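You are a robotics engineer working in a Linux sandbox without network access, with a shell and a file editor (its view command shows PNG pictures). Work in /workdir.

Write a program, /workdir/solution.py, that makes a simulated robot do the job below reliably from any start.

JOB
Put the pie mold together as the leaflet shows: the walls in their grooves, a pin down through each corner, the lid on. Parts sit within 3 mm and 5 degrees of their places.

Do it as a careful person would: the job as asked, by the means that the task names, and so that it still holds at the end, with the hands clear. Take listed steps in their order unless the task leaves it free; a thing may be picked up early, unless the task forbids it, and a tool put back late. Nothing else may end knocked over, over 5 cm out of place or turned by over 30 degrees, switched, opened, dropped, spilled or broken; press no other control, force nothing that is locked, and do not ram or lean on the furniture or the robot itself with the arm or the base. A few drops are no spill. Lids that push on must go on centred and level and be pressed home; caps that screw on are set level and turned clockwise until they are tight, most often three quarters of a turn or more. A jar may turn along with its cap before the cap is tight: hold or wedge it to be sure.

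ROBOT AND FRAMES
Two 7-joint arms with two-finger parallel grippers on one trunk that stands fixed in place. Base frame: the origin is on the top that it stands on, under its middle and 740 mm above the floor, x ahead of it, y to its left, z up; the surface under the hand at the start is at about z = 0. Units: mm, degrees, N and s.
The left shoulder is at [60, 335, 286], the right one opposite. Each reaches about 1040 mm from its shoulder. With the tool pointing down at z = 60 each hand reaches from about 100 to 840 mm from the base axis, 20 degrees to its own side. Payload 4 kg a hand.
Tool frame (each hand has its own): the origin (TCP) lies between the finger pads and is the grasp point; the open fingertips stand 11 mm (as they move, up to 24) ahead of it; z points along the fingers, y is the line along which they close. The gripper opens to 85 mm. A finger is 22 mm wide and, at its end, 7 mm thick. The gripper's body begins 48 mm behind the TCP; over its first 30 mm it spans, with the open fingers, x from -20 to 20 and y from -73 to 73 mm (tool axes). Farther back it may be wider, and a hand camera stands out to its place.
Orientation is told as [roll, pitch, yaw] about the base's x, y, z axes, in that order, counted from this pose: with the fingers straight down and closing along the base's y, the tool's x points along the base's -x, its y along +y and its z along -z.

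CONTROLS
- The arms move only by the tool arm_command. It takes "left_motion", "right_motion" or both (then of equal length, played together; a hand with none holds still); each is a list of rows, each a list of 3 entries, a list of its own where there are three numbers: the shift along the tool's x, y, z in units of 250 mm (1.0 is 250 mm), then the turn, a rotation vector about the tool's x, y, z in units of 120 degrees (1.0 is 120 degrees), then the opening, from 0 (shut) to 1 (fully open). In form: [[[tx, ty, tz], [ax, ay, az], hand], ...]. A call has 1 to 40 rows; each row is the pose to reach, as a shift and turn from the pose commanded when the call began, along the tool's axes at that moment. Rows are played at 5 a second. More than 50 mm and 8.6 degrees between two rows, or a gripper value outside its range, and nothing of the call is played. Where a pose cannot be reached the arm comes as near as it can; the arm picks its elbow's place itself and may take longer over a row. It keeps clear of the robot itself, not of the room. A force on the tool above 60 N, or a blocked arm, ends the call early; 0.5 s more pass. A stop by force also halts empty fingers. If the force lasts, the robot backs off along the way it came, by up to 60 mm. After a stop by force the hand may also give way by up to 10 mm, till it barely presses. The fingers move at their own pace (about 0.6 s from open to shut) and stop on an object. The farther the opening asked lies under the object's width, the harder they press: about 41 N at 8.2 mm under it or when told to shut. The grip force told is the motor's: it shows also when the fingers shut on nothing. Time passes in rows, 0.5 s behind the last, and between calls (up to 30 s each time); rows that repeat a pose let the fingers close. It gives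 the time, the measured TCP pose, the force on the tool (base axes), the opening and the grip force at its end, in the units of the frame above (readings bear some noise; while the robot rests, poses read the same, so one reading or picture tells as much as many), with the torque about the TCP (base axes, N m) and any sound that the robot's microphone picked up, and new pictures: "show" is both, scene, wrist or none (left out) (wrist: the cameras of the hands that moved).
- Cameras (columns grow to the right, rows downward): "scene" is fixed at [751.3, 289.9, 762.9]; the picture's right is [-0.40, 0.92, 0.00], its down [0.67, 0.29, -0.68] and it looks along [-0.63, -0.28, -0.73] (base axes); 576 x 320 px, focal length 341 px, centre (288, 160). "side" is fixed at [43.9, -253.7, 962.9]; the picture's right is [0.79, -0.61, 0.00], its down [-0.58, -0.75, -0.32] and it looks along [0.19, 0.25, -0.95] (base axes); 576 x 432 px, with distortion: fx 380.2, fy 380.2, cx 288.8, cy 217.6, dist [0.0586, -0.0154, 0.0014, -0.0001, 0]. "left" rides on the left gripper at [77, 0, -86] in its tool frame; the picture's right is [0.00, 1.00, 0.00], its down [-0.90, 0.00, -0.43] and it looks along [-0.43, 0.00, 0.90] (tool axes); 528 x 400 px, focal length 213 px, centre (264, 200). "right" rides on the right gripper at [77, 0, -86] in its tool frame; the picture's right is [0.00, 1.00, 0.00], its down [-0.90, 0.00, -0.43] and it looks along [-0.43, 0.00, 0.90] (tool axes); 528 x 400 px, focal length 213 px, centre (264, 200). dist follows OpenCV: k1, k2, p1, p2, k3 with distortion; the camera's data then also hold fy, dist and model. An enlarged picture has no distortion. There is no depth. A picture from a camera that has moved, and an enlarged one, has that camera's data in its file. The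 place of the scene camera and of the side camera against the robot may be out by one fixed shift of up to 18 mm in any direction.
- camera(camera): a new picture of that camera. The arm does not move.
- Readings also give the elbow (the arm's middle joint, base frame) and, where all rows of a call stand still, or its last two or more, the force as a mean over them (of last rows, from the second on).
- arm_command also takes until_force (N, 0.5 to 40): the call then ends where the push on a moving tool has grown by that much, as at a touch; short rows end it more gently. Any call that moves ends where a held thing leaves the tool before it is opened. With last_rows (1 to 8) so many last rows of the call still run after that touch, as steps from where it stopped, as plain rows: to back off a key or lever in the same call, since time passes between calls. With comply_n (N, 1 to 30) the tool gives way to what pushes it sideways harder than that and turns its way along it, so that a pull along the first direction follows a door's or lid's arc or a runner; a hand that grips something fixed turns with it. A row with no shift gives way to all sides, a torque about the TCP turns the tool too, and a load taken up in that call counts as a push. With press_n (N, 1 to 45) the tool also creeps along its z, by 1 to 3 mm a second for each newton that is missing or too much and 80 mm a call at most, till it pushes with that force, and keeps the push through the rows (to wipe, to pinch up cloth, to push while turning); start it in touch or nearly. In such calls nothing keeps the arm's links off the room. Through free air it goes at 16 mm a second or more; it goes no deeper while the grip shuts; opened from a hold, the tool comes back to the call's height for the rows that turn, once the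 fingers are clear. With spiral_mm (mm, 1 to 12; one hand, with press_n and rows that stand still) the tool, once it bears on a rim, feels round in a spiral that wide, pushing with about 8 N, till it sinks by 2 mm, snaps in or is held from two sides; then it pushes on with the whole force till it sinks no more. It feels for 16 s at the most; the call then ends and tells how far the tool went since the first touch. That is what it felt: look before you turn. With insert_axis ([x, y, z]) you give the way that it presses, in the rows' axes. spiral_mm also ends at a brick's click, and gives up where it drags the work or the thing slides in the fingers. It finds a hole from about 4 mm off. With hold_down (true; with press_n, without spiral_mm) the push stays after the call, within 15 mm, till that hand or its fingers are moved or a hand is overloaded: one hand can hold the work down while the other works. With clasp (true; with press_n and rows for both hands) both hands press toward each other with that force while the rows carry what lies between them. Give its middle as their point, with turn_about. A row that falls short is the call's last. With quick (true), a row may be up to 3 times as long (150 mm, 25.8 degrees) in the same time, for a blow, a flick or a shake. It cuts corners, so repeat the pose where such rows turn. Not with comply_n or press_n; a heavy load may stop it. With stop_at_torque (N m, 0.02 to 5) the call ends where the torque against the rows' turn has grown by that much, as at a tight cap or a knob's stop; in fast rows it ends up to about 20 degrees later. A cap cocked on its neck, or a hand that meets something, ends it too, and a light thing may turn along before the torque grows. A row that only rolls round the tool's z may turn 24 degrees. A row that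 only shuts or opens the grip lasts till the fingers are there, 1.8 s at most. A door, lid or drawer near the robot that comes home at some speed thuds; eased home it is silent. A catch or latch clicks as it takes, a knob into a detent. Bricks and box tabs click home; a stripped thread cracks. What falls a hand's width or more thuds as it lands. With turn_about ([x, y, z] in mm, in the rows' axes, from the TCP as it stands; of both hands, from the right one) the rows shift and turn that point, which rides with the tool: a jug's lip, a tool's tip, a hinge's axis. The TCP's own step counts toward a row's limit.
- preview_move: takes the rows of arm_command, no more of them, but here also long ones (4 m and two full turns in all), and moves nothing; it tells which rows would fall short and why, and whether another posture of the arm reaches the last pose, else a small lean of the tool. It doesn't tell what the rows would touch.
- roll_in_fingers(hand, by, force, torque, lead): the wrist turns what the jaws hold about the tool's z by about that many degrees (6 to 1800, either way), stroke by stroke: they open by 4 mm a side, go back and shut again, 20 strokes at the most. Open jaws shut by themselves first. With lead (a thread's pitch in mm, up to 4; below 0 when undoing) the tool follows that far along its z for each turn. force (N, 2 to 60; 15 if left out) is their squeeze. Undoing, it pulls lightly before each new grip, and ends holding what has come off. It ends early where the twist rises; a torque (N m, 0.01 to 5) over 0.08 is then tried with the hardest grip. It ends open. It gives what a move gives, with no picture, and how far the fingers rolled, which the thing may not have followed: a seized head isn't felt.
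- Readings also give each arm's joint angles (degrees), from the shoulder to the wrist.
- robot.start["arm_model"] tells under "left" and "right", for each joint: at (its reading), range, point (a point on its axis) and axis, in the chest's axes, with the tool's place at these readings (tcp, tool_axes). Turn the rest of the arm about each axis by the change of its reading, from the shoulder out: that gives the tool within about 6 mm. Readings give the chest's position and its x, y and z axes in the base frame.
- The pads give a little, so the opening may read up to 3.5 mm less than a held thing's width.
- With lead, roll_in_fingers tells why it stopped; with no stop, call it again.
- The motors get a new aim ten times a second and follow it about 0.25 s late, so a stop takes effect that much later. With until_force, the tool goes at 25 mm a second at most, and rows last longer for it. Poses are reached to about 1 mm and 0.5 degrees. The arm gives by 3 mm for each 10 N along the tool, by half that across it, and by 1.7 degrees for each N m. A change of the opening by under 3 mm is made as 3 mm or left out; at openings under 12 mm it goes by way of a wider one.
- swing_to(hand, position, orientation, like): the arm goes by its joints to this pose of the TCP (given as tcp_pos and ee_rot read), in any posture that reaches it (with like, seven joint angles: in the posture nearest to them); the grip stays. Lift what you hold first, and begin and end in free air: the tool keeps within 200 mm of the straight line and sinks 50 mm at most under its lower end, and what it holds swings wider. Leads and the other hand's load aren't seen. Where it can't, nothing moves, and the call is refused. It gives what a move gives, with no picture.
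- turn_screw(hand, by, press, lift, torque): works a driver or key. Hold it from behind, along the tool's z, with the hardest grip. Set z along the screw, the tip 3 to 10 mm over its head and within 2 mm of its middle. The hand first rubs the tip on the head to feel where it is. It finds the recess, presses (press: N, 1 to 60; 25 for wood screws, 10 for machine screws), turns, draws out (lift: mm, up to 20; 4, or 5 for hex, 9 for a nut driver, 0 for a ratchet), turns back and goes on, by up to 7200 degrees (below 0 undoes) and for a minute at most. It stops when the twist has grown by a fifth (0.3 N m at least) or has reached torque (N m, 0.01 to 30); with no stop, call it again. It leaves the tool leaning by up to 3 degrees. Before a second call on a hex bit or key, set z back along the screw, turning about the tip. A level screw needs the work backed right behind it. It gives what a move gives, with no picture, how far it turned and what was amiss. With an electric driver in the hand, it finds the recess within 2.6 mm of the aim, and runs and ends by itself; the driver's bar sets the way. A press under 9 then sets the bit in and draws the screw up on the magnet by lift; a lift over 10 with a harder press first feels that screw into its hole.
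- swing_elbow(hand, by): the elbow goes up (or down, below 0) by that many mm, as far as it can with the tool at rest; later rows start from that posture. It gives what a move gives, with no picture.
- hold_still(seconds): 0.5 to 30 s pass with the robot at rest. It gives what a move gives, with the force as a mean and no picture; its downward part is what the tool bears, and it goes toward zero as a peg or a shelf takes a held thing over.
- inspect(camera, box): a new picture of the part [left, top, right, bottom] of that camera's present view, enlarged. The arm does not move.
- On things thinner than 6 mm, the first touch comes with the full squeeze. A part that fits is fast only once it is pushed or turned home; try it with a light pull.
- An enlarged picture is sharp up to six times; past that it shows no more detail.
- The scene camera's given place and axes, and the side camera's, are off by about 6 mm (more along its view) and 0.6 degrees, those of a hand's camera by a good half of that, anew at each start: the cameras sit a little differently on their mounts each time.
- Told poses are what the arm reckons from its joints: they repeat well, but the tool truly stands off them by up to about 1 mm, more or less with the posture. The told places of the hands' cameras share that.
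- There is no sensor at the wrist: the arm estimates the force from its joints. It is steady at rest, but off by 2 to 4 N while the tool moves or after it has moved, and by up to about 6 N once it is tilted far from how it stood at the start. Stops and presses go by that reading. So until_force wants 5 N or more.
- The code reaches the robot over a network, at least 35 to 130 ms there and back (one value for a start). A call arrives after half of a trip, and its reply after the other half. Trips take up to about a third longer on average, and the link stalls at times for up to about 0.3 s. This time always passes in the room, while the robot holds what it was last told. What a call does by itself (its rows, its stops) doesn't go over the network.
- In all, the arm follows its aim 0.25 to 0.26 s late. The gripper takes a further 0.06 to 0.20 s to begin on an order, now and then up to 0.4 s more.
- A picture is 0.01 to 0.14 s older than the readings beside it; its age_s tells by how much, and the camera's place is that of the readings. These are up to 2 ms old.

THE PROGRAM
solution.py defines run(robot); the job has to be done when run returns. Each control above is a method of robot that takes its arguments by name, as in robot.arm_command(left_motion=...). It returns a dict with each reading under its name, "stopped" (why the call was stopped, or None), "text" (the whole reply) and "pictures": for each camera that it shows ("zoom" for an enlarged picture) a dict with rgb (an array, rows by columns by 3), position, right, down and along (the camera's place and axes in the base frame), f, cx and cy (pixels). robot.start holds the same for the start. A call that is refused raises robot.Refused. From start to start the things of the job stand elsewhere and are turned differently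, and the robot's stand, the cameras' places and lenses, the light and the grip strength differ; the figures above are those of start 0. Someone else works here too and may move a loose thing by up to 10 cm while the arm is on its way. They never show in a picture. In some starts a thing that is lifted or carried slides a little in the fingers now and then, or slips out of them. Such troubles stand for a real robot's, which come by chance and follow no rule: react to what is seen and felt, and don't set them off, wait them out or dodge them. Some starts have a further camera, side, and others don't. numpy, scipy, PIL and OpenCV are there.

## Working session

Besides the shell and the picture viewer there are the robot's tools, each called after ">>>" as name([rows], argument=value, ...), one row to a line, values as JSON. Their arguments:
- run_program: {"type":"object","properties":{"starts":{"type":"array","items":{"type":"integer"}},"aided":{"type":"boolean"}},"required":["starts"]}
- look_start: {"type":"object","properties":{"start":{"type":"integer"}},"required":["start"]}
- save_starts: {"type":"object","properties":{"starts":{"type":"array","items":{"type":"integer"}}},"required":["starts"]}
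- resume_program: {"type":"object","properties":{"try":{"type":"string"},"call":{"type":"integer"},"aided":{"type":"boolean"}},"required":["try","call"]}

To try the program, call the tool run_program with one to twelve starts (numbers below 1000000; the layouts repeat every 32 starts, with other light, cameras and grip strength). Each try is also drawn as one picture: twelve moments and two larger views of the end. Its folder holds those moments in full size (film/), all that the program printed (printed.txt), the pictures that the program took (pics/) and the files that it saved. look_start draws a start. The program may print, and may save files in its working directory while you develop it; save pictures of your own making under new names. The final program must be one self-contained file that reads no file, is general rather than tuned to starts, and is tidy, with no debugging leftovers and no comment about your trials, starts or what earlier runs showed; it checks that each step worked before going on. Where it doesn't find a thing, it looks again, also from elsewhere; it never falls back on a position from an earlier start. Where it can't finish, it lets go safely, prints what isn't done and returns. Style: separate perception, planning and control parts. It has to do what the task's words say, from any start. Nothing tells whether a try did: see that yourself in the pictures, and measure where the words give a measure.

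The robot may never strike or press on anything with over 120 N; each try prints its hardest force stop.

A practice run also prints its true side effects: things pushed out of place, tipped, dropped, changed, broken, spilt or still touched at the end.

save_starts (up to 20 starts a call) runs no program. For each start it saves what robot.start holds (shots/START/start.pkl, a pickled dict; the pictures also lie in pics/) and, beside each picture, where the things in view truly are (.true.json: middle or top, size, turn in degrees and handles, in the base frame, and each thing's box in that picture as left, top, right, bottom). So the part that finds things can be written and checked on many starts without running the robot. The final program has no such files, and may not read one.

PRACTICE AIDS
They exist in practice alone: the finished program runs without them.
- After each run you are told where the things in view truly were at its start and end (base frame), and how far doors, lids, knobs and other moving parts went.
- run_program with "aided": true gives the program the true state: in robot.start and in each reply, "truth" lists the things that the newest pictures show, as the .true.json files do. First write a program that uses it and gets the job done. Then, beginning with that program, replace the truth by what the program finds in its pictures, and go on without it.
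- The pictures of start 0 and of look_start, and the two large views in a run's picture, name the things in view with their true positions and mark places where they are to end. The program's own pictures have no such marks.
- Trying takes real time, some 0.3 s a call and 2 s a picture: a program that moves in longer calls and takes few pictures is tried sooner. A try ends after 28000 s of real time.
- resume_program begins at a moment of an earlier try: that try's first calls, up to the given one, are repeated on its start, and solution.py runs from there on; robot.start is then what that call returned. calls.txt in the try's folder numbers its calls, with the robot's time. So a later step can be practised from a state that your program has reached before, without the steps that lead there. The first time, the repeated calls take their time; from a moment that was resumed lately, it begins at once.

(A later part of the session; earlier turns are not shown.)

```bash
cd /workdir; cat src/55_plan.py
```

```text
# ======================================================================================
# Planning: grasps, viewpoints and routes
# ======================================================================================

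CRUISE = 108.0
REGRASP = 15.0


def tool_down(position=(0, 0, 0), yaw=0.0, pitch=0.0):
    return pose(position, turn(Z, yaw) @ turn(Y, pitch) @ TOOL_DOWN)


def straight(start, goal, step=45.0, spin_step=8.0):
    """Poses from start (left out) to goal, close enough together for rows."""
    twist = twist_between(start, goal)
    count = int(max(1, np.ceil(np.linalg.norm(twist[:3]) / step), np.ceil(np.linalg.norm(twist[3:]) / spin_step)))
    return [twisted(start, twist * (i + 1) / count) for i in range(count)]


class Room:
    """The things above a floor that a hand and its load have to keep clear of, and the tool poses at which a step has failed."""

    def __init__(self, bodies, failed=(), floor=-np.inf):
        points = np.vstack([body.cloud for body in bodies if body.shape is not BOARD])
        self.points, self.failed, self.floor = points[points[:, 2] > floor], failed, floor
        self.boards = [body for body in bodies if body.shape is BOARD]
        self.base = next((body for body in bodies if body.shape is BASE), None)

    def clearance(self, tools, opening, load=None):
        """The least clearance over the tool's poses; load is a body in the tool's frame."""
        riders = [Body(hand_shape(round(opening)), np.eye(4))] + ([load] if load else [])
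        return min(Body(rider.shape, tool @ rider.pose).clearance(self.points) for tool in tools for rider in riders)

    def grounding(self, tool, opening):
        """By how much a board under the fingers would keep them from coming down to this pose."""
        points = apply(tool, hand_shape(round(opening)).cloud)
        points = points[points[:, 2] < BOARD_TOP]
        heights = [points[BOARD.distance(apply(inverse(board.pose), points * [1, 1, 0] + 4 * Z)) < 3, 2] for board in self.boards]
        return max(0.0, BOARD_TOP - max(self.floor, np.concatenate([[BOARD_TOP], *heights]).min()))

    def distrust(self, tool):
        """What it costs to try a pose once more."""
        return 4 * sum((np.array(gap(tool, failed)) < (8, 6)).all() for failed in self.failed)


def lowest(tool, opening, load=None):
    """The height of the lowest point of a hand and its load."""
    riders = [Body(hand_shape(round(opening)), np.eye(4))] + ([load] if load else [])
    return min(apply(tool @ rider.pose, rider.shape.skeleton)[:, 2].min() for rider in riders)


def crowding(clearance):
    """What it costs to come this near to something."""
    return np.inf if clearance < 1.5 else 40 / clearance ** 1.3


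class Grasp:
    """Where the tool stands in a part's frame, how wide the part is there, and how far the fingers open."""

    def __init__(self, pads, approach, closing, depth, width, opening, cost=0.0, lean=0.0, flat=False):
        """pads is the point between the pads, depth how far the fingertips reach past it.

        With lean the hand comes in that much askew, and the part leans over to it as the fingers shut.
        A flat grasp serves only to lay a part down elsewhere or to pass it to the other hand.
        """
        axes = np.stack([np.cross(closing, approach), closing, approach], 1)
        self.tool, self.pads = pose(pads + (depth - fingertip(width)) * approach, axes), pose((fingertip(width) - depth) * Z)
        self.entry = self.tool @ self.pads @ pose(axes=turn(X, lean)) @ inverse(self.pads)
        self.width, self.opening, self.cost, self.flat = width, opening, cost, flat
        self.release, self.advance = min(width + 16, FULL_OPENING), fingertip(width) - fingertip(opening)

    def clamped(self, load):
        """A load's pose in the tool's frame once the pads have centred it and, unless it is round, lined it up."""
        planned = inverse(self.tool)
        twist = twist_between(self.pads, load.pose @ self.tool @ self.pads) * [1, 0, 1, 0, 1, load.shape is LID]
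        return twisted_about(planned, twist, self.pads[:3, 3])


def top_grasps(offsets, pitches=(0,), leans=(0,)):
    """Grasps of a wall by its upper edge."""
    return [Grasp(np.array([offset, 0, WALL_HEIGHT - 14]), turn(Y, pitch) @ -Z, side * Y, 15, WALL_THICKNESS, opening,
                  abs(offset) / 25 + abs(pitch) / 20 + abs(lean) / 5 + (34 - opening) / 30, lean)
            for offset, pitch, lean, side, opening in itertools.product(offsets, pitches, leans, (1, -1), (34, 22))]


def flat_grasps(wall):
    """Grasps of a lying wall by two opposite edges; where it slopes, the hand stays nearly level."""
    down = -np.sign(wall.pose[2, 1]) * Y
    slope = (90 - wall.lean) * np.sign(wall.pose[2, 1])
    levelled = turn(X, slope - np.clip(slope, -5, 5))
    offsets = (-42, -30, 30, 42) if wall.shape is LONG_WALL else (-16, 0, 16)
    holds = [(np.array([offset, 0, WALL_HEIGHT / 2]), levelled @ down, levelled @ Z, WALL_HEIGHT, 79, abs(offset) / 25) for offset in offsets]
    if wall.shape is SHORT_WALL:
        holds += [(height * Z, down, X, 2 * SHORT_WALL.half_plate, FULL_OPENING, abs(height - 26) / 20) for height in (26, 18)]
    return [Grasp(pads, turn(closing, pitch) @ approach, side * closing, depth, width, opening, cost + abs(pitch) / 6 + 7 - depth, flat=True)
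            for pads, approach, closing, width, opening, cost in holds
            for side, pitch, depth in itertools.product((1, -1), (0, -12, 12, -22, 22), (7, 3.5))]


def knob_grasp(yaw, pitch, opening):
    closing, cost = turn(Z, yaw) @ Y, 0.3 * (yaw % 90 != 0) + abs(pitch) / 15 + (50 - opening) / 12
    return Grasp((LID_HEIGHT - 8) * Z, turn(closing, pitch) @ -Z, closing, 10 - abs(pitch) / 8, KNOB_WIDTH, opening, cost)


def head_grasp(closing, pitch, depth, opening, cost):
    """A grasp of a pin by its head. The hand leans only to its camera's side, so that the point stays in view."""
    return Grasp(PIN_HEAD_MIDDLE * Z, turn(closing, -pitch) @ -Z, closing, depth, PIN_HEAD_WIDTH, opening, cost)


def lying_pin_grasps(pin):
    """Slanting grasps by the head; and for tight spots flat ones by the head, by the shaft, or from end to end."""
    across = unit(np.cross(pin.pose[2, :3], Z))
    down = np.cross(across, Z)
    holds = [(PIN_HEAD_MIDDLE * Z, across, PIN_HEAD_WIDTH, 22, 0)]
    holds += [(height * Z, across, 2 * PIN.rods[0, 2], 14, 1) for height in (14, 25, 36)]
    holds += [(PIN_LENGTH / 2 * Z + offset * across, Z, PIN_LENGTH, 78, 2 + abs(offset) / 3) for offset in (0, -6, 6)]
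    return [head_grasp(across, pitch, 1, opening, abs(pitch - 45) / 20 + (34 - opening) / 20) for pitch in (35, 45, 55, 65) for opening in (34, 22)] + [
        Grasp(pads, turn(closing, pitch) @ down, side * closing, 5 - abs(pitch) / 6, width, opening, cost + abs(pitch) / 20, flat=True)
        for pads, closing, width, opening, cost in holds for side in (1, -1) for pitch in (0, -12, 12, -25, 25)]


def grasps(part):
    """The ways to take a part as it stands or lies."""
    if part.shape in WALLS and part.lean > 45:
        return flat_grasps(part)
    if part.shape is LONG_WALL:
        return top_grasps((0, -25, 25), (0, -20, 20)) + top_grasps((0, -25, 25), leans=(-12, 12))
    if part.shape is SHORT_WALL:
        return top_grasps((0,), (0, -11, 11, -20, 20)) + top_grasps((0,), (0, -11, 11), (-12, 12, -21, 21))
    if part.shape is LID:
        pitches = (0, -15, 15, -30, 30) if part.lean > 10 else (0,)
        return [knob_grasp(*way) for way in itertools.product(range(0, 360, 45), pitches, (50, 36))]
    if part.lean < 30:
        return [head_grasp(turn(Z, yaw) @ Y, pitch, 7.5 - pitch / 6, 38, pitch / 8) for yaw in range(0, 360, 30) for pitch in (0, 14)]
    return lying_pin_grasps(part)


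def reaching_costs(arm, tools):
    """The strain of coming to each pose, and the postures there. The elbow and the last joint have to keep some slack."""
    joints, strain = arm.chain.postures([*tools, *(shifted(tool, 90 * Z) for tool in tools), *(backed_off(tool, 95) for tool in tools)])
    strain[(joints[:, 3] < 14) | (np.abs(joints[:, 6]) > 166)] = np.inf
    return strain.reshape(3, -1).max(0), joints[:len(tools)]


def picking_cost(tool, grasp, room):
    way = [backed_off(tool, distance) for distance in (0, 20, 45, 90)]
    clearance = min(room.clearance(way, grasp.opening), room.clearance(way[:1], grasp.width) + 1)
    return grasp.cost + room.distrust(tool) + crowding(clearance) + 3 * room.grounding(backed_off(tool, -grasp.advance), grasp.opening)


def placing_cost(tool, grasp, room):
    return room.distrust(tool) + crowding(room.clearance([tool, shifted(tool, 25 * Z), shifted(tool, 90 * Z)], grasp.release))


def carrying_cost(part, goal):
    """A pin goes to a near corner rather than across the open mold."""
    return gap(part.pose, goal)[0] / 60 if part.shape is PIN else 0.0


def cheapest(options, dear_cost, most=np.inf):
    """The least of options (cost, ...) once dear_cost, which is never below 0, is added; None if all are barred.

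    No more than most options that are not barred are compared.
    """
    best, least = None, np.inf
    for cost, *option in sorted(options, key=lambda option: option[0]):
        if cost >= least or most == 0:
            break
        total = cost + dear_cost(*option)
        most -= int(np.isfinite(total))
        if total < least:
            best, least = option, total
    return None if best is None else (least, *best)


def plan_lifts(part, arms, room):
    """(cost, arm, grasp) for each way to pick the part up."""
    ways = [(picking_cost(part.pose @ grasp.entry, grasp, room), grasp) for grasp in grasps(part)]
    ways = [(cost, grasp) for cost, grasp in ways if np.isfinite(cost)]
    options = []
    for arm in arms if ways else ():
        strains = reaching_costs(arm, [part.pose @ grasp.entry for _, grasp in ways])[0]
        options += [(cost + strain + 0.7 * arm.parked, arm, grasp) for (cost, grasp), strain in zip(ways, strains) if np.isfinite(strain)]
    return options


def plan_transfer(part, lifts, goals, room):
    """The best of the lifts for taking the part to one of the goals in one hand, or None."""
    options = []
    for arm in dict.fromkeys(arm for _, arm, _ in lifts):
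        ways = [(cost, grasp, goal) for cost, lifter, grasp in lifts if lifter is arm for goal in goals]
        before = arm.chain.postures([part.pose @ grasp.entry for _, grasp, _ in ways[::len(goals)]])[0]
        strains, after = reaching_costs(arm, [goal @ grasp.tool for _, grasp, goal in ways])
        efforts = strains + np.abs(after - np.repeat(before, len(goals), 0)).max(1) / 200
        options += [(cost + effort + carrying_cost(part, goal), arm, grasp, goal) for (cost, grasp, goal), effort in zip(ways, efforts)]
    best = cheapest(options, lambda arm, grasp, goal: placing_cost(goal @ grasp.tool, grasp, room))
    return best and best[:3]


def plan_exit(arm, room):
    """The shift that brings a part just gripped out from under what it would hook on if it were lifted as it lies."""
    def merit(shift):
        way = [0.5 * shift, *(shift + height * Z for height in range(0, 80, 3))]
        clearance = room.clearance([shifted(arm.aim, step) for step in way], arm.opening, arm.load)
        return min(clearance, 4) - np.linalg.norm(shift[:2]) / 30

    rise = 9 * Z
    if arm.carried.lean < 25 or merit(rise) > 1:
        return rise
    return max([rise, *(rise + length * turn(Z, yaw)[:, 0] for length in (12, 24, 36) for yaw in range(0, 360, 30))], key=merit)


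def plan_delivery(arm, goals, room):
    """The index of the goal that the arm best brings its load to, or None."""
    tools = [goal @ inverse(arm.load.pose) for goal in goals]
    strains, joints = reaching_costs(arm, tools)
    efforts = strains + np.abs(joints - arm.joints).max(1) / 200
    options = [(effort + carrying_cost(arm.carried, goal), index) for index, (effort, goal) in enumerate(zip(efforts, goals))]
    best = cheapest(options, lambda index: placing_cost(tools[index], arm.grasp, room))


def plan_meeting(shape, giver, hold, taker, goals, room):
    """(cost, the wall's pose, the taker's grasp) for passing on a wall that is held flat, or None."""
    offset = 0 if shape is SHORT_WALL else hold.tool[0, 3] - 52 * np.sign(hold.tool[0, 3])
    giving_hand = Room([Body(hand_shape(round(FULL_OPENING)), hold.tool)])
    takes = [(take.cost + crowding(giving_hand.clearance([take.tool], take.opening)), take) for take in top_grasps([offset])]
    if np.isinf([cost for cost, _ in takes]).all():
        return None
    meetings, options = [], []
    for x, bearing in itertools.product((270, 340), (-25, 0, 25)):
        away = turn(Z, bearing) @ (-giver.side * Y)
        up, facing = unit(away + Z), unit(away - Z) * np.sign(hold.tool[1, 2])
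        meetings.append(pose((x, 0, 190), np.stack([np.cross(facing, up), facing, up], 1)))
    giving = reaching_costs(giver, [meeting @ hold.tool for meeting in meetings])[0]
    for cost, take in takes:
        cost += min(reaching_costs(taker, [goal @ take.tool for goal in goals])[0].min(), 5.0)
        taking = reaching_costs(taker, [backed_off(meeting @ take.tool, 40) for meeting in meetings])[0]
        options += [(cost + strain, meeting, take) for strain, meeting in zip(giving + taking, meetings)]

    def crowded(meeting, take):
        return crowding(room.clearance([backed_off(meeting @ grasp.tool, back) for grasp in (hold, take) for back in (0, 90)], 60) - 10)

    return cheapest(options, crowded)


def plan_pick(part, goals, arms, room):
    """(cost, arm, grasp) for the start of a part's way to one of the goals, if need be by way of the table; or None."""
    def passing(giver, hold):
        return (plan_meeting(part.shape, giver, hold, arms[giver is arms[0]], goals, room) or [np.inf])[0]

    lifts = plan_lifts(part, arms, room)
    ways = [(cost + REGRASP, arm, grasp) for cost, arm, grasp in lifts]
    if goals:
        ways.append(plan_transfer(part, [lift for lift in lifts if not lift[2].flat], goals, room))
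        ways.append(cheapest([lift for lift in lifts if lift[2].flat and part.shape in WALLS], passing, 6))
    return min(filter(None, ways), key=lambda way: way[0], default=None)


def plan_rest(arm, arms, room, table):
    """A pose for the load on a bare spot of the table, from where it can go on to its place; or None."""
    shape = arm.load.shape
    underside = arm.grasp.tool[:3, 2] * [shape is PIN, 1, 0]
    stance = resting(shape, turn(np.cross(Z, underside), 90 * arm.grasp.flat), 0)
    mold = Body(MOLD_ROOM, table.base.pose)
    spots = [Body(shape, pose((x, y, 0), turn(Z, yaw)) @ stance)
             for x in range(130, 560, 20) for y in range(-330, 450, 20) for yaw in range(0, 180, 45)]
    spots = [spot for spot in spots if np.isfinite(table.roughness(spot)) and mold.clearance(spot.cloud, 50) > 30]
    spots += [Body(shape, twisted_about(spot.pose, np.array([0, 0, 0, 0, 0, 180]), spot.centre)) for spot in spots]
    tools = [spot.pose @ inverse(arm.load.pose) for spot in spots]
    strains = reaching_costs(arm, tools)[0] if spots else []
    options = [(strain + np.linalg.norm(spot.centre - mold.centre) / 100 + 40 * table.roughness(spot) ** 0.5, spot, tool)
               for strain, spot, tool in zip(strains, spots, tools)]

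    def onward(spot, tool):
        cost = crowding(spot.clearance(room.points) - 10) + placing_cost(tool, arm.grasp, room)
        return cost + (plan_pick(spot, table.goals(shape), arms, room) or [50])[0] if np.isfinite(cost) else cost

    best = cheapest(options, onward, 16)
    return best and best[1].pose


def pressing_spots(part):
    """Points on top of a part that fingertips may press on without upsetting it."""
    if part.shape is LID:
        return apply(part.pose, [(x, 0, LID_LIP + 2.5) for x in (-45, 45)])
    if part.lean < 35:
        return []
    if part.shape is PIN:
        return apply(part.pose, [PIN_HEAD_MIDDLE * Z, 20 * Z]) + [PIN_HEAD_WIDTH / 2 * Z, 2 * Z]
    return apply(part.pose, [(0, 0, WALL_HEIGHT / 2 + offset) for offset in (0, -14, 14)])


def plan_drag(part, arms, room, table):
    """(cost, arm, tool, shift) for sliding a part, with shut fingers pressed on it, to where it can be taken; or None.

    A pin slides only lengthwise; sideways it would roll out from under the fingers.
    """
    def moved(shift):
        return Body(part.shape, shifted(part.pose, shift))

    def merit(shift):
        passing = min(moved(share * shift).clearance(room.points) for share in (0.2, 0.4, 0.7, 1))
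        if passing < min(part.clearance(room.points), 2) - 0.5:
            return np.inf
        return 20 * table.roughness(moved(shift)) + min((lift[0] for lift in plan_lifts(moved(shift), arms, room)), default=np.inf)

    def cramped(arm, tool, shift):
        return crowding(room.clearance([tool, backed_off(tool, 45), backed_off(tool, 90), shifted(tool, shift / 2), shifted(tool, shift)], 0))

    tools = [backed_off(tool_down(spot, yaw, pitch), fingertip(0))
             for spot in pressing_spots(part) for yaw in range(0, 360, 30) for pitch in (0, -20, 20)]
    bearings = heading(part.pose[:3, 2]) + np.array([0, 180]) if part.shape is PIN else range(0, 360, 30)
    shifts = [length * turn(Z, bearing)[:, 0] for length in (15, 30, 50) for bearing in bearings]
    options = []
    for (cost, shift), arm in itertools.product([(merit(shift), shift) for shift in shifts if tools], arms):
        for strain, tool in zip(reaching_costs(arm, tools)[0], tools) if np.isfinite(cost) else ():
            askew = angle_between(tool[:3, 2], -Z) / 10 + np.linalg.norm((tool @ pose(fingertip(0) * Z))[:2, 3] - part.centre[:2]) / 15
            options.append((cost + strain + askew + room.distrust(tool), arm, tool, shift))
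    return cheapest(options, cramped, 12)


def plan_viewpoint(arm, eyes, points, room):
    """A tool pose that has the camera at one of the eyes (the earlier the better), seeing the points; or None."""
    turns = [tool_down(yaw=yaw, pitch=pitch) for yaw in range(0, 360, 30) for pitch in (-15, 0, 15)]
    tools = [shifted(tool, eye - (tool @ arm.camera)[:3, 3]) for eye in eyes for tool in turns]
    joints, strains = arm.chain.postures(tools)
    options = []
    for index, (tool, posture, strain) in enumerate(zip(tools, joints, strains)):
        pixels = arm.pixels(tool, points)[0] / arm.frame
        seen = ((pixels > 0.02) & (pixels < [0.98, 0.57])).all(1).mean()
        effort = 0 if arm.parked else np.abs(posture - arm.joints).max() / 100
        options.append((strain + effort + 8 * (1 - seen) + 0.6 * (index // len(turns)), tool))
    best = cheapest(options, lambda tool: crowding(room.clearance([tool], FULL_OPENING) - 15))


def lean_and_yaw(tool):
    """A tool's orientation as the shortest lean from straight down (a rotation vector) and a yaw."""
    lean = unit(np.cross(-Z, tool[:3, 2])) * angle_between(-Z, tool[:3, 2])
    upright = Rotation.from_rotvec(-lean, degrees=True).as_matrix() @ tool[:3, :3] @ TOOL_DOWN
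    return lean, heading(upright[:, 0])


def cruise(start, goal, stops, extra_turn, floor, opening, load):
    """A path over the stops (x, y) with everything above floor: up, across while turning, and down."""
    (lean_a, yaw_a), (lean_b, yaw_b) = lean_and_yaw(start), lean_and_yaw(goal)
    spin = (yaw_b - yaw_a + 180) % 360 - 180
    spin -= extra_turn * 360 * np.sign(spin)
    corners = np.array([start[:2, 3], *stops, goal[:2, 3]])
    covered = np.concatenate([[0], np.cumsum(np.linalg.norm(np.diff(corners, axis=0), axis=1) + 1e-6)])
    count = int(max(covered[-1] / 40, abs(start[2, 3] - goal[2, 3]) / 40, (abs(spin) + np.linalg.norm(lean_b - lean_a)) / 7.5)) + 1
    path = [start]
    for share in np.linspace(0, 1, count + 1):
        axes = Rotation.from_rotvec(lean_a + share * (lean_b - lean_a), degrees=True).as_matrix() @ turn(Z, yaw_a + share * spin) @ TOOL_DOWN
        place = [np.interp(share * covered[-1], covered, column) for column in corners.T]
        tool = pose([*place, start[2, 3] + share * (goal[2, 3] - start[2, 3])], axes)
        tool = shifted(tool, max(0, floor - lowest(tool, opening, load)) * Z)
        path += straight(path[-1], tool) if sum(gap(path[-1], tool)) > 0.5 else []
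    return path[1:] + straight(path[-1], goal)


def ways_round(base, start, goal, detours):
    """The shortest lists of stops that lead round the mold rather than across it."""
    def lengths(stops):
        """Of the whole way, and of what leads over the mold."""
        line = apply(inverse(base.pose), np.insert([start[:2, 3], *stops, goal[:2, 3]], 2, 0, axis=1))[:, :2]
        legs = np.linalg.norm(np.diff(line, axis=0), axis=1)
        return legs.sum(), legs @ (np.abs(np.linspace(line[:-1], line[1:], 40)) < CORNER + 8).all(2).mean(0)

    corners = apply(base.pose, [(*(CORNER + 42) * sides, 0) for sides in ((1, 1), (1, -1), (-1, -1), (-1, 1))])[:, :2]
    ways = [*detours, *([corner] for corner in corners), *(corners[[i, (i + step) % 4]] for i in range(4) for step in (1, -1))]
    return sorted((stops for stops in ways if lengths(stops)[1] < 35), key=lengths)[:5]


def plan_routes(arm, goal, room):
    """Paths from where the arm is to the goal that are clear and keep its joints easy, the best first."""
    middle = (arm.aim[:2, 3] + goal[:2, 3]) / 2
    detours = [[], [middle + 90 * unit(middle - arm.chain.root[:2])], [(290, 0)], [(360, 120 * arm.side)]]
    rear = min(arm.aim, goal, key=lambda tool: tool[0, 3])
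    if rear[0, 3] < 120:
        lane = [(x, 150 * np.sign(rear[1, 3])) for x in (240, 60)]
        detours += [stops[::1 if rear is goal else -1] for stops in (lane, lane[:1])]
    routes = [*itertools.product(((5, 15), (15, 15), (15, 7)), (CRUISE, 190, 290), detours, (0, 1))]
    if arm.load and arm.load.shape is PIN:
        routes[:0] = itertools.product(((5, 15), (15, 15)), (CRUISE, 190), ways_round(room.base, arm.aim, goal, detours), (0, 1))
    for (limit, margin), floor, stops, extra_turn in routes:
        path = cruise(arm.aim, goal, stops, extra_turn, floor, arm.opening, arm.load)
        joints, strains = arm.chain.postures([arm.aim, *path])
        smooth = np.abs(np.diff(np.vstack([arm.joints, joints])[:, 6])).max() < 100
        if smooth and strains[1:].max() < max(limit, strains[0], strains[-1]) + 0.5 and np.isfinite(strains[1:]).all():
            high = [tool for tool in path if lowest(tool, arm.opening, arm.load) > CRUISE - 1]
            needed = min(margin, *(room.clearance([tool], arm.opening, arm.load) - 1 for tool in high[:1] + high[-1:])) if high else 0
            if not high or room.clearance(high, arm.opening, arm.load) >= needed:
                yield path
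```

```bash
cd /workdir; cat src/70_job.py
```

```text
# ======================================================================================
# The job
# ======================================================================================

SURVEY_HEIGHT = 430.0
NEAR_STATIONS = [((190, -200), (230, -250)), ((190, -10), (270, -50)), ((440, -10), (290, -50)), ((440, -230), (250, -250)),
                 ((440, 130), (290, 130)), ((440, 380), (290, 380)), ((230, 370), (320, 380)), ((190, 130), (290, 150))]
FAR_STATIONS = [((600, -40), (640, 30)), ((740, 10), (700, 60)), ((700, 170), (700, 80)), ((560, 220), (620, 100))]

# The stops of a part on its way in: how far outward of its place and how far above it. A short wall comes
# down outside the long walls' knuckles and then slides in between them, so that their roundness guides it.
APPROACHES = {LONG_WALL: ((-12, 96), (-12, 20)), LID: ((0, 47), (0, 28), (0, 15)),
              SHORT_WALL: ((17, 96), (17, 58), (17, 34), (3.2, 34), (3.2, 16))}
LEAST_BITE = {LONG_WALL: 14, SHORT_WALL: 14, PIN: 0, LID: 0}
MOST_IDLE_ROUNDS = 48


class Job:
    def __init__(self, robot):
        self.robot = robot  # DEV
        self.troubles = (Setback, robot.Refused, ValueError)
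        self.arms = [Arm(robot, "right"), Arm(robot, "left")]
        self.table = Table([arm.chain.root for arm in self.arms])
        self.failed, self.surveys = [], 0

    def room(self):
        return Room(self.table.obstacles(), self.failed)

    def room_round(self, part):
        """The room without a loose part, and without what it rests on, which the fingers feel for."""
        return Room(self.table.obstacles(part), self.failed, part.bottom + 2)

    @property
    def arm_at_work(self):
        return min(self.arms, key=lambda arm: arm.parked)

    def other(self, arm):
        return self.arms[arm is self.arms[0]]

    def travel(self, arm, goal):
        """Takes one arm somewhere, with the other out of its way."""
        self.other(arm).park(self.room())
        arm.travel(goal, self.room())

    # ---------------------------------------------------------------------------- looking

    def go_and_see(self, arm, eyes, points):
        """Brings the camera to one of the eyes; tells whether that worked."""
        for _ in range(3):
            tool = plan_viewpoint(arm, eyes, points, self.room()) if eyes else None
            if tool is None:
                break
            if not arm.load and arm.grip < FULL_OPENING:
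                arm.set_grip(FULL_OPENING)
            try:
                self.travel(arm, tool)
                return True
            except NoRoute:
                eyes = [eye for eye in eyes if np.linalg.norm(eye - (tool @ arm.camera)[:3, 3]) > 70]
        return False

    def tour(self, stations):
        """Views from the stations; each survey shifts them another way, to see what was hidden before."""
        views, shift = [], 30 * min(self.surveys, 1) * turn(Z, 137 * self.surveys)[:, 0]
        for arm in sorted(self.arms, key=lambda arm: arm.parked):
            for eye, middle in stations:
                ring = [[*middle, 30] + 150 * turn(Z, yaw)[:, 0] for yaw in range(0, 360, 30)]
                eyes = [np.array([*eye, SURVEY_HEIGHT]) + share * shift for share in (1, 0)]
                if (eye[1] > 50) == (arm.side > 0) and self.go_and_see(arm, eyes, ring):
                    views += arm.look_round()
        return views

    def survey(self):
        """Looks over the table, further out too if something is missing, and finds everything anew."""
        table, views = self.table, []
        for arm in self.arms:
            arm.park(self.room())
        for stations in (NEAR_STATIONS, FAR_STATIONS):
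            more = self.tour(stations)
            views += more
            if more and self.find_all(views):
                break
        self.surveys += 1
        dump("survey", views, self)  # DEV
        if not table.base:
            raise Setback("the mold's base is not in sight")

    def find_all(self, views):
        """Finds the things in views of the table, and looks closely at what is on the base. Tells whether nothing is missing."""
        table, held = self.table, [arm.load for arm in self.arms if arm.load]
        table.find_leaflet(views)
        table.search_mold(views)
        if not table.base:
            return False
        table.take_stock(views, held)
        if table.placed and not self.inspect_mold(self.arm_at_work):
            table.take_stock(views, held)
        for part in table.in_the_way():
            if not self.examine(self.arm_at_work, part):
                table.dismiss(part)
        table.adopt()
        return not any(table.missing(shape, held) for shape in NAMES)

    def look_from_sides(self, arm, points, across, reach=120):
        """Views of the points from two opposite sides, along the direction across; by the other arm, if this one gets none."""
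        views, middle = [], np.mean(points, 0)
        for looker in (arm, self.other(arm)):
            for side in (1, -1):
                eyes = [middle + share * reach * side * turn(Z, bearing) @ across + 220 * Z
                        for share in (1, 0.5) for bearing in (0, 35, -35, 70, -70)]
                if self.go_and_see(looker, eyes, points):
                    views += looker.look_at(points, margin=20)
            if views:
                break
        return views

    def examine(self, arm, part):
        """Looks closely at a part, from other sides too if need be, and fits it anew. Gives the views, or None if it is not there."""
        along = unit((part.pose[:3, 0] if part.shape is not PIN else part.centre - arm.chain.root) * [1, 1, 0])
        views, there = [], False
        for across, reach in ((np.cross(along, Z), 120), (along, 50)):
            views += self.look_from_sides(arm, part.corners, across, reach)
            there |= bool(views) and self.table.refresh(part, views)
            if there and part.match > SURE_MATCH[part.shape]:
                break
        return views if there else None

    def inspect_mold(self, arm):
        """Checks that the placed parts sit in their places; those that do not count as loose. Tells whether it saw them all."""
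        table, seen = self.table, True
        points = np.vstack([body.corners for body in table.mold])
        views = self.look_from_sides(arm, points, table.base.pose[:3, :3] @ unit([1, 1.5, 0]))
        snap("inspect", views, table.mold, table.bodies())  # DEV
        for place in table.check_mold(views):
            part = table.placed[place]
            there = self.examine(arm, part) is not None and table.is_near(place, part)
            if not there or not table.sits_in(place, part):
                print(f"a {NAMES[place.shape]} does not sit in its place")
                del table.placed[place]
                table.loose += [part] if there else []
            seen &= there
        table.unseat()
        return seen

    def sight_load(self, arm, views, steady=False):
        """Notes how the load sits in the fingers; gives it where it is."""
        arm.load.pose = arm.grasp.clamped(arm.load)
        load = fit_load(arm.carried, arm.pose @ arm.grasp.pads, views, self.table.bodies(), () if steady else arm.slides)
        arm.load.pose = inverse(arm.pose) @ load.pose
        log("   load", descr(load), twist_between(arm.grasp.pads, arm.load.pose @ arm.grasp.tool @ arm.grasp.pads).round(1))  # DEV
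        return load

    def sight_mold(self, arm, views, spread):
        match = self.table.locate_mold(views, [arm.carried], spread, 0.6)
        log("   mold %.2f" % match, descr(self.table.base))  # DEV
        snap("sight", views, [arm.carried, *self.table.mold], self.table.bodies())  # DEV
        if match < 0.23:
            raise Setback("the mold is not where it was")

    def sight(self, arm, place, spread=0.4, steady=False):
        """Sees the load and the mold in the same pictures."""
        views = arm.look_at(np.vstack([arm.carried.corners, self.table.base.corners]), self.near_end(arm, place))
        self.sight_load(arm, views, steady)
        self.sight_mold(arm, views, spread)
        log("   rel", twist_between(place.pose, inverse(self.table.base.pose) @ arm.carried.pose).round(2))  # DEV

    def near_end(self, arm, place):
        """The part of the load that lies toward the camera, as it is now and in its place."""
        cloud = arm.load.cloud
        local = arm.load.shape.cloud[cloud[:, 0] > cloud[:, 0].max() - 50]
        return np.vstack([apply(arm.carried.pose, local), apply(self.table.nearest_goal(place, arm.carried), local)])

    # ---------------------------------------------------------------------------- taking

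    def grip(self, arm, part, grasp):
        """Closes in on a part from just over it and takes hold."""
        tool = part.pose @ grasp.entry
        if arm.feel(backed_off(tool, 26), 8.0, 15.0):
            raise Setback(f"the hand met something over a {NAMES[part.shape]}")
        arm.settle(backed_off(tool, 26), (0.6, 0.4))
        grazing = lowest(backed_off(tool, -2), grasp.width) < max(BOARD_TOP, part.bottom) + 6
        if arm.feel(backed_off(tool, -grasp.advance - 1) if grazing else tool, 2.0 if grazing else 4.0):
            short = grasp.advance - apply(inverse(tool), arm.pose[:3, 3])[2]
            if not grazing or short > 9:
                raise Setback(f"the fingers met something at a {NAMES[part.shape]}")
            tool = backed_off(tool, max(short + 0.2, 0))
        arm.move(tool)
        arm.set_grip(0)
        log("  grip", arm.name, arm.opening, arm.force)  # DEV
        if not -4 < arm.opening - grasp.width < 2.5 or arm.opening < 0.8:
            arm.set_grip(grasp.opening)
            raise Setback(f"the fingers missed a {NAMES[part.shape]}")
        arm.load = Body(part.shape, grasp.clamped(Body(part.shape, inverse(arm.pose) @ part.pose)))
        arm.grasp, arm.misses = grasp, 0

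    def pick(self, arm, part, grasp, views):
        self.failed.append(part.pose @ grasp.entry)
        self.travel(arm, backed_off(part.pose @ grasp.entry, 95))
        above = arm.look_at(part.corners, margin=20)
        guesses = [Body(part.shape, part.pose @ pose(along * X)) for along in ((0,) if part.shape is PIN else (0, -10, 10))]
        check = max((polish(guess, above, self.table.bodies(part), rough_belief(guess, 0.5), 0.7) for guess in guesses), key=lambda fit: fit.match)
        log("  hover", descr(check))  # DEV
        snap("hover", above, [check], self.table.bodies(part))  # DEV
        if check.match < 0.3 or np.linalg.norm(check.centre - part.centre) > 5:
            raise Setback(f"a {NAMES[part.shape]} has moved")
        polish(part, views + above, self.table.bodies(part), rough_belief(part, 0.4), 0.6)
        log("  final", descr(part))  # DEV
        arm.set_grip(grasp.opening)
        self.grip(arm, part, grasp)
        self.failed.pop()
        self.table.loose.remove(part)
        if part.shape is PIN:
            self.sight_load(arm, arm.look_at(arm.carried.corners), steady=True)
        way_out = plan_exit(arm, Room(self.table.obstacles(), floor=part.bottom + 2))
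        log("  exit", way_out)  # DEV
        if way_out[:2].any():
            arm.feel(shifted(arm.aim, way_out), 3.0)
        arm.move(shifted(arm.aim, 32 * Z), 8.0)

    def loosen(self, part):
        """For a part that the fingers cannot take as it lies: slides it clear; at the second time, has the mold round it taken apart."""
        way = plan_drag(part, self.arms, self.room_round(part), self.table)
        if way:
            _, arm, tool, shift = way
            log("drag", descr(part), arm.name, shift.round(), tool[:3, 3].round(), tool[:3, 2].round(2))  # DEV
            self.failed.append(tool)
            self.travel(arm, backed_off(tool, 95))
            arm.set_grip(0)
            if not arm.feel(backed_off(tool, 12), 5.0) and arm.feel(backed_off(tool, -12), 1.5, 8.0):
                arm.wipe(shift)
                part.pose = shifted(part.pose, shift)
            arm.withdraw()
        elif self.table.placed and part in self.table.in_the_way() and likenesses(part, self.table.phantoms):
            self.table.give_up_places()
        else:
            self.table.phantoms.append(part)
            raise Setback(f"a {NAMES[part.shape]} cannot be taken")

    def fetch(self):
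        """Picks up a part that is wanted, from the top down. Gives the arm that holds it, or None if it only prepared for that."""
        table = self.table

        def plan(part):
            return plan_pick(part, table.goals(part.shape) if part.shape is table.due else [], self.arms, self.room_round(part))

        def reluctance(part):
            return 60 * max(SURE_MATCH[part.shape] - part.match, 0) - part.centre[2] * (part in table.in_the_way())

        plans = [(plan(part) or (200, self.arm_at_work, None), part) for part in table.wanted()]
        if not plans:
            table.phantoms = []
            raise Setback(f"no {NAMES[table.due]} is in sight")
        (cost, arm, _), part = min(plans, key=lambda option: option[0][0] + reluctance(option[1]))
        log("fit", descr(part), arm.name, "%.1f" % cost)  # DEV
        views = self.examine(arm, part)
        if not views:
            table.dismiss(part)
            raise Setback(f"a {NAMES[part.shape]} is not where it seemed")
        table.adopt()
        if part not in table.loose:
            return None
        way = plan(part)
        if not way:
            self.loosen(part)
            return None
        self.pick(way[1], part, way[2], views)
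        return way[1]

    def hand_over(self, giver):
        """Passes a wall that was lying to the other hand, which takes it by its upper edge. Gives the arm that then holds it."""
        taker, shape = self.other(giver), giver.load.shape
        way = giver.misses < 2 and plan_meeting(shape, giver, giver.grasp, taker, self.table.goals(shape), self.room())
        if not way:
            return giver
        _, meeting, take = way
        giver.misses += 1
        self.travel(giver, meeting @ inverse(giver.load.pose))
        wall = self.sight_load(giver, giver.look_at(giver.carried.corners))
        taker.set_grip(take.opening)
        taker.travel(backed_off(wall.pose @ take.tool, 90), Room([*self.table.obstacles(), giver.hand, wall]))
        views = taker.look_at(wall.corners)
        polish(wall, views, [giver.hand], Belief(wall.pose, (2, 2, 2, 1, 1, 1), pose(wall.centre)), 0.6)
        log("  taker sees", descr(wall), twist_between(giver.carried.pose, wall.pose).round(1))  # DEV
        snap("taker", views, [wall], [giver.hand])  # DEV
        self.grip(taker, wall, take)
        giver.load = None
        giver.set_grip(FULL_OPENING)
        giver.move(backed_off(giver.aim, 90), 20.0)
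        return taker

    # ---------------------------------------------------------------------------- putting

    def over_mouth(self, arm, mouth, yaw, height):
        """The tool's pose with the held pin upright and its point at a height over a bore's mouth."""
        return pose(mouth.pose[:3, 3] + height * Z, turn(Z, yaw)) @ inverse(arm.load.pose)

    def sight_point(self, arm, mouth, yaw):
        """Brings a held pin high over a bore and notes where its point is."""
        self.travel(arm, self.over_mouth(arm, mouth, yaw, 50))
        views = arm.look_at(arm.carried.corners, arm.carried.pose[None, :3, 3])
        pin = self.sight_load(arm, views[:1])
        fit_point(pin, arm.pose @ arm.grasp.pads, views[1])
        snap("point", views, [pin], [])  # DEV
        arm.load.pose = inverse(arm.pose) @ pin.pose

    def thread_pin(self, arm, mouth, yaw, depths):
        """Lowers a pin into a bore, by way of the depths. Tells whether it reached the last of them."""
        arm.settle(self.over_mouth(arm, mouth, yaw, 50), (1, 0.3))
        if arm.feel(self.over_mouth(arm, mouth, yaw, 14), 4.0, 8.0):
            return False
        views = arm.look_at(arm.carried.corners, mouth.corners)
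        pin = fit_load(arm.carried, arm.pose @ arm.grasp.pads, views[:1], self.table.bodies(), arm.slides)
        if np.linalg.norm(pin.centre - arm.carried.centre) > 2.5 or not fit_mouth(mouth, views[1], [arm.carried]):
            log("   slid or no bore", pin.centre - arm.carried.centre)  # DEV
            return False
        snap("bore", views, [arm.carried, mouth], [])  # DEV
        arm.settle(self.over_mouth(arm, mouth, yaw, 6), (0.25, 0.15))
        *stages, goal = (self.over_mouth(arm, mouth, yaw, -depth) for depth in depths)
        if not all(map(arm.peck, stages)):
            return False
        arm.feel(shifted(goal, -3.5 * Z), 1.5, 8.0)
        return (arm.pose - goal)[2, 3] < 5

    def insert_pin(self, arm, place, spin):
        """Lowers a pin through the two knuckles of a corner. Tells whether it went home."""
        yaw = heading(self.table.goal(place, spin)[:3, 0])
        self.sight_point(arm, self.table.mouth(place), yaw)
        self.sight_mold(arm, arm.look_at(np.vstack([body.corners for body in self.table.mold])), 1.0)
        return self.thread_pin(arm, self.table.mouth(place), yaw, (10, 32, PIN_SHAFT))

    def stow_pin(self, arm):
        """Stands the held pin in a free socket. Tells whether that worked."""
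        spots = list(itertools.product(self.table.free_sockets(), range(0, 360, 30)))
        best = plan_delivery(arm, [pose(socket.pose[:3, 3], turn(Z, yaw)) for socket, yaw in spots], self.room()) if spots else None
        if best is None:
            return False
        socket, yaw = spots[best]
        mouth = Body(SOCKET_MOUTH, pose((*socket.pose[:2, 3], BOARD_TOP + SOCKET_DEPTH)))
        self.sight_point(arm, mouth, yaw)
        if not self.thread_pin(arm, mouth, yaw, (10, SOCKET_DEPTH)):
            self.table.sockets.remove(socket)
            self.table.fixtures.append(socket)
            raise Setback("a corner pin does not go into a socket")
        self.table.loose.append(self.let_go(arm))
        return True

    def stand_on_rim(self, arm, tool):
        """Stands a wall beside its groove, which levels it in the fingers and tells how high it is held."""
        slid = -arm.slides[0]
        arm.feel(shifted(tool, -(12 + slid) * Z), 1.5, 9.0)
        goal, wall = tool @ arm.load.pose, arm.carried.pose
        pitch = goal[:3, 1] * (twist_between(wall, goal)[3:] @ goal[:3, 1])
        wall = twisted_about(wall, np.concatenate([np.zeros(3), pitch]), (arm.pose @ arm.grasp.pads)[:3, 3])
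        rise = goal[2, 3] - wall[2, 3]
        log("   rim: pitch %.1f rise %.1f" % (pitch @ goal[:3, 1], rise))  # DEV
        if rise < -9:
            return False
        arm.load.pose = inverse(arm.pose) @ shifted(wall, rise * Z)
        arm.aim = arm.pose
        arm.move(shifted(arm.aim, 3 * Z))
        return rise < 4 + slid

    def insert(self, arm, place, spin):
        """Lowers the load into its place, looking at both on the way. Tells whether it went home."""
        def tool(outward, height):
            return self.table.target(place, spin) @ pose((0, outward, height)) @ inverse(arm.load.pose)

        stops = APPROACHES[place.shape]
        self.travel(arm, tool(*stops[0]))
        self.sight(arm, place, 1.0)
        if arm.bite < LEAST_BITE[place.shape]:
            return False
        for stop, onward in zip(stops, stops[1:]):
            arm.settle(tool(*stop))
            if arm.feel(tool(*onward), 4.0 if onward[1] < stop[1] else 1.5, 8.0):
                return False
            self.sight(arm, place)
        arm.settle(tool(*stops[-1]))
        if place.shape in WALLS:
            rim = BOARD_TOP - GROOVE_FLOOR
            if not self.stand_on_rim(arm, tool(stops[-1][0], rim)):
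                return False
            arm.settle(tool(0, rim + 3))
            self.sight(arm, place, steady=True)
            arm.settle(tool(0, rim + 2.5))
        left = arm.ease_down(tool(0, 0))
        log("   left %.1f" % left)  # DEV
        return left < 2

    def let_go(self, arm):
        """Opens the fingers and takes the hand away. Gives the part as it was left."""
        arm.check_load()
        arm.aim = arm.pose
        part, arm.load = arm.carried, None
        part.match = SURE_MATCH[part.shape]
        arm.set_grip(arm.grasp.release)
        arm.move(backed_off(arm.aim, 35), 10.0)
        arm.rise(CRUISE + 30)
        return part

    def set_down(self, arm):
        """Stands the load on a bare spot of the table; a pin goes into a socket if there is one."""
        if arm.load.shape is PIN and not arm.grasp.flat and self.stow_pin(arm):
            return
        rest = plan_rest(arm, self.arms, self.room(), self.table)
        if rest is None:
            raise Setback(f"there is no room to put a {NAMES[arm.load.shape]} down")
        log("  set down at", rest[:3, 3].round(), heading(rest[:3, 0]))  # DEV
        self.failed.append(rest @ inverse(arm.load.pose))
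        self.travel(arm, shifted(self.failed[-1], CRUISE * Z))
        self.sight_load(arm, arm.look_at(arm.carried.corners))
        tool = rest @ inverse(arm.load.pose)
        arm.settle(shifted(tool, CRUISE * Z), (1, 0.4))
        if not arm.feel(shifted(tool, 14 * Z), 5.0):
            arm.feel(shifted(tool, -5 * Z), 1.0, 8.0)
            arm.aim = arm.pose
        if arm.pose[2, 3] > tool[2, 3] + BOARD_TOP + 4:
            raise Setback("something lies on the spot that seemed bare")
        self.failed.pop()
        self.table.loose.append(self.let_go(arm))

    def lower(self, arm):
        """Lets the load down on whatever is under it."""
        arm.feel(shifted(arm.aim, -(lowest(arm.aim, arm.opening, arm.load) + 4) * Z), 4.0, 8.0)
        self.table.loose.append(self.let_go(arm))

    def deliver(self, arm):
        """Puts the load in its place; or down, if it is not its turn or it has to be taken anew."""
        keep(self)  # DEV
        table, shape = self.table, arm.load.shape
        ways, goals = [(place, spin) for place in table.open_places(shape) for spin in place.turns], table.goals(shape)
        ready = shape is table.due and not table.in_the_way() and not arm.grasp.flat
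        while ready and arm.misses < 4 and arm.bite >= LEAST_BITE[shape]:
            best = plan_delivery(arm, goals, self.room())
            if best is None:
                break
            self.failed.append(goals[best] @ inverse(arm.load.pose))
            arm.misses += 1
            if (self.insert_pin if shape is PIN else self.insert)(arm, *ways[best]):
                self.failed.pop()
                table.placed[ways[best][0]] = self.let_go(arm)
                if not self.inspect_mold(arm):
                    raise Setback("a part of the mold has gone from its place")
                return
            arm.withdraw()
            if arm.misses % 2 == 0 or not arm.load:
                raise Setback(f"a {NAMES[shape]} does not go in")
        self.set_down(arm)

    # ---------------------------------------------------------------------------- the steps

    def step(self):
        keep(self)  # DEV
        arm = next((arm for arm in self.arms if arm.load), None) or self.fetch()
        if arm:
            self.deliver(self.hand_over(arm) if arm.grasp.flat and arm.load.shape in WALLS else arm)

    def work(self):
        """Fits part after part; after a setback it draws back and looks anew. Gives up when the mold has long ceased to grow."""
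        record, idle_rounds, fresh = 0, 0, False
        fresh = bool(RESUME)  # DEV
        while idle_rounds < MOST_IDLE_ROUNDS and (self.table.due or not fresh):
            try:
                if not fresh:
                    for arm in sorted(self.arms, key=lambda arm: bool(arm.load)):
                        arm.withdraw()
                    self.survey()
                if self.table.due:
                    self.step()
                fresh = True
            except self.troubles as setback:
                print("setback:", setback)
                log("SETBACK", setback, __import__("traceback").format_exc() if isinstance(setback, ValueError) else "")  # DEV
                fresh = isinstance(setback, NoRoute)
            idle_rounds = 0 if len(self.table.placed) > record else idle_rounds + (1 if fresh else 2)
            record = max(record, len(self.table.placed))

    def finish(self):
        """Leaves both hands empty and clear, and says what is not done."""
        for arm, get_rid_of_load in itertools.product(self.arms, (self.set_down, self.lower)):
            try:
                arm.withdraw()
                if arm.load:
                    get_rid_of_load(arm)
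            except self.troubles as setback:
                print("setback:", setback)
        undone = [NAMES[place.shape] for place in PLACES if place not in self.table.placed]
        print("not in place: " + ", ".join(undone) if undone else "the pie mold is together")


def run(robot):
    dev_start(robot)  # DEV
    job = Job(robot)
    if dev_restore(job): return  # DEV
    for arm in job.arms:
        arm.calibrate()
    job.work()
    job.finish()
```

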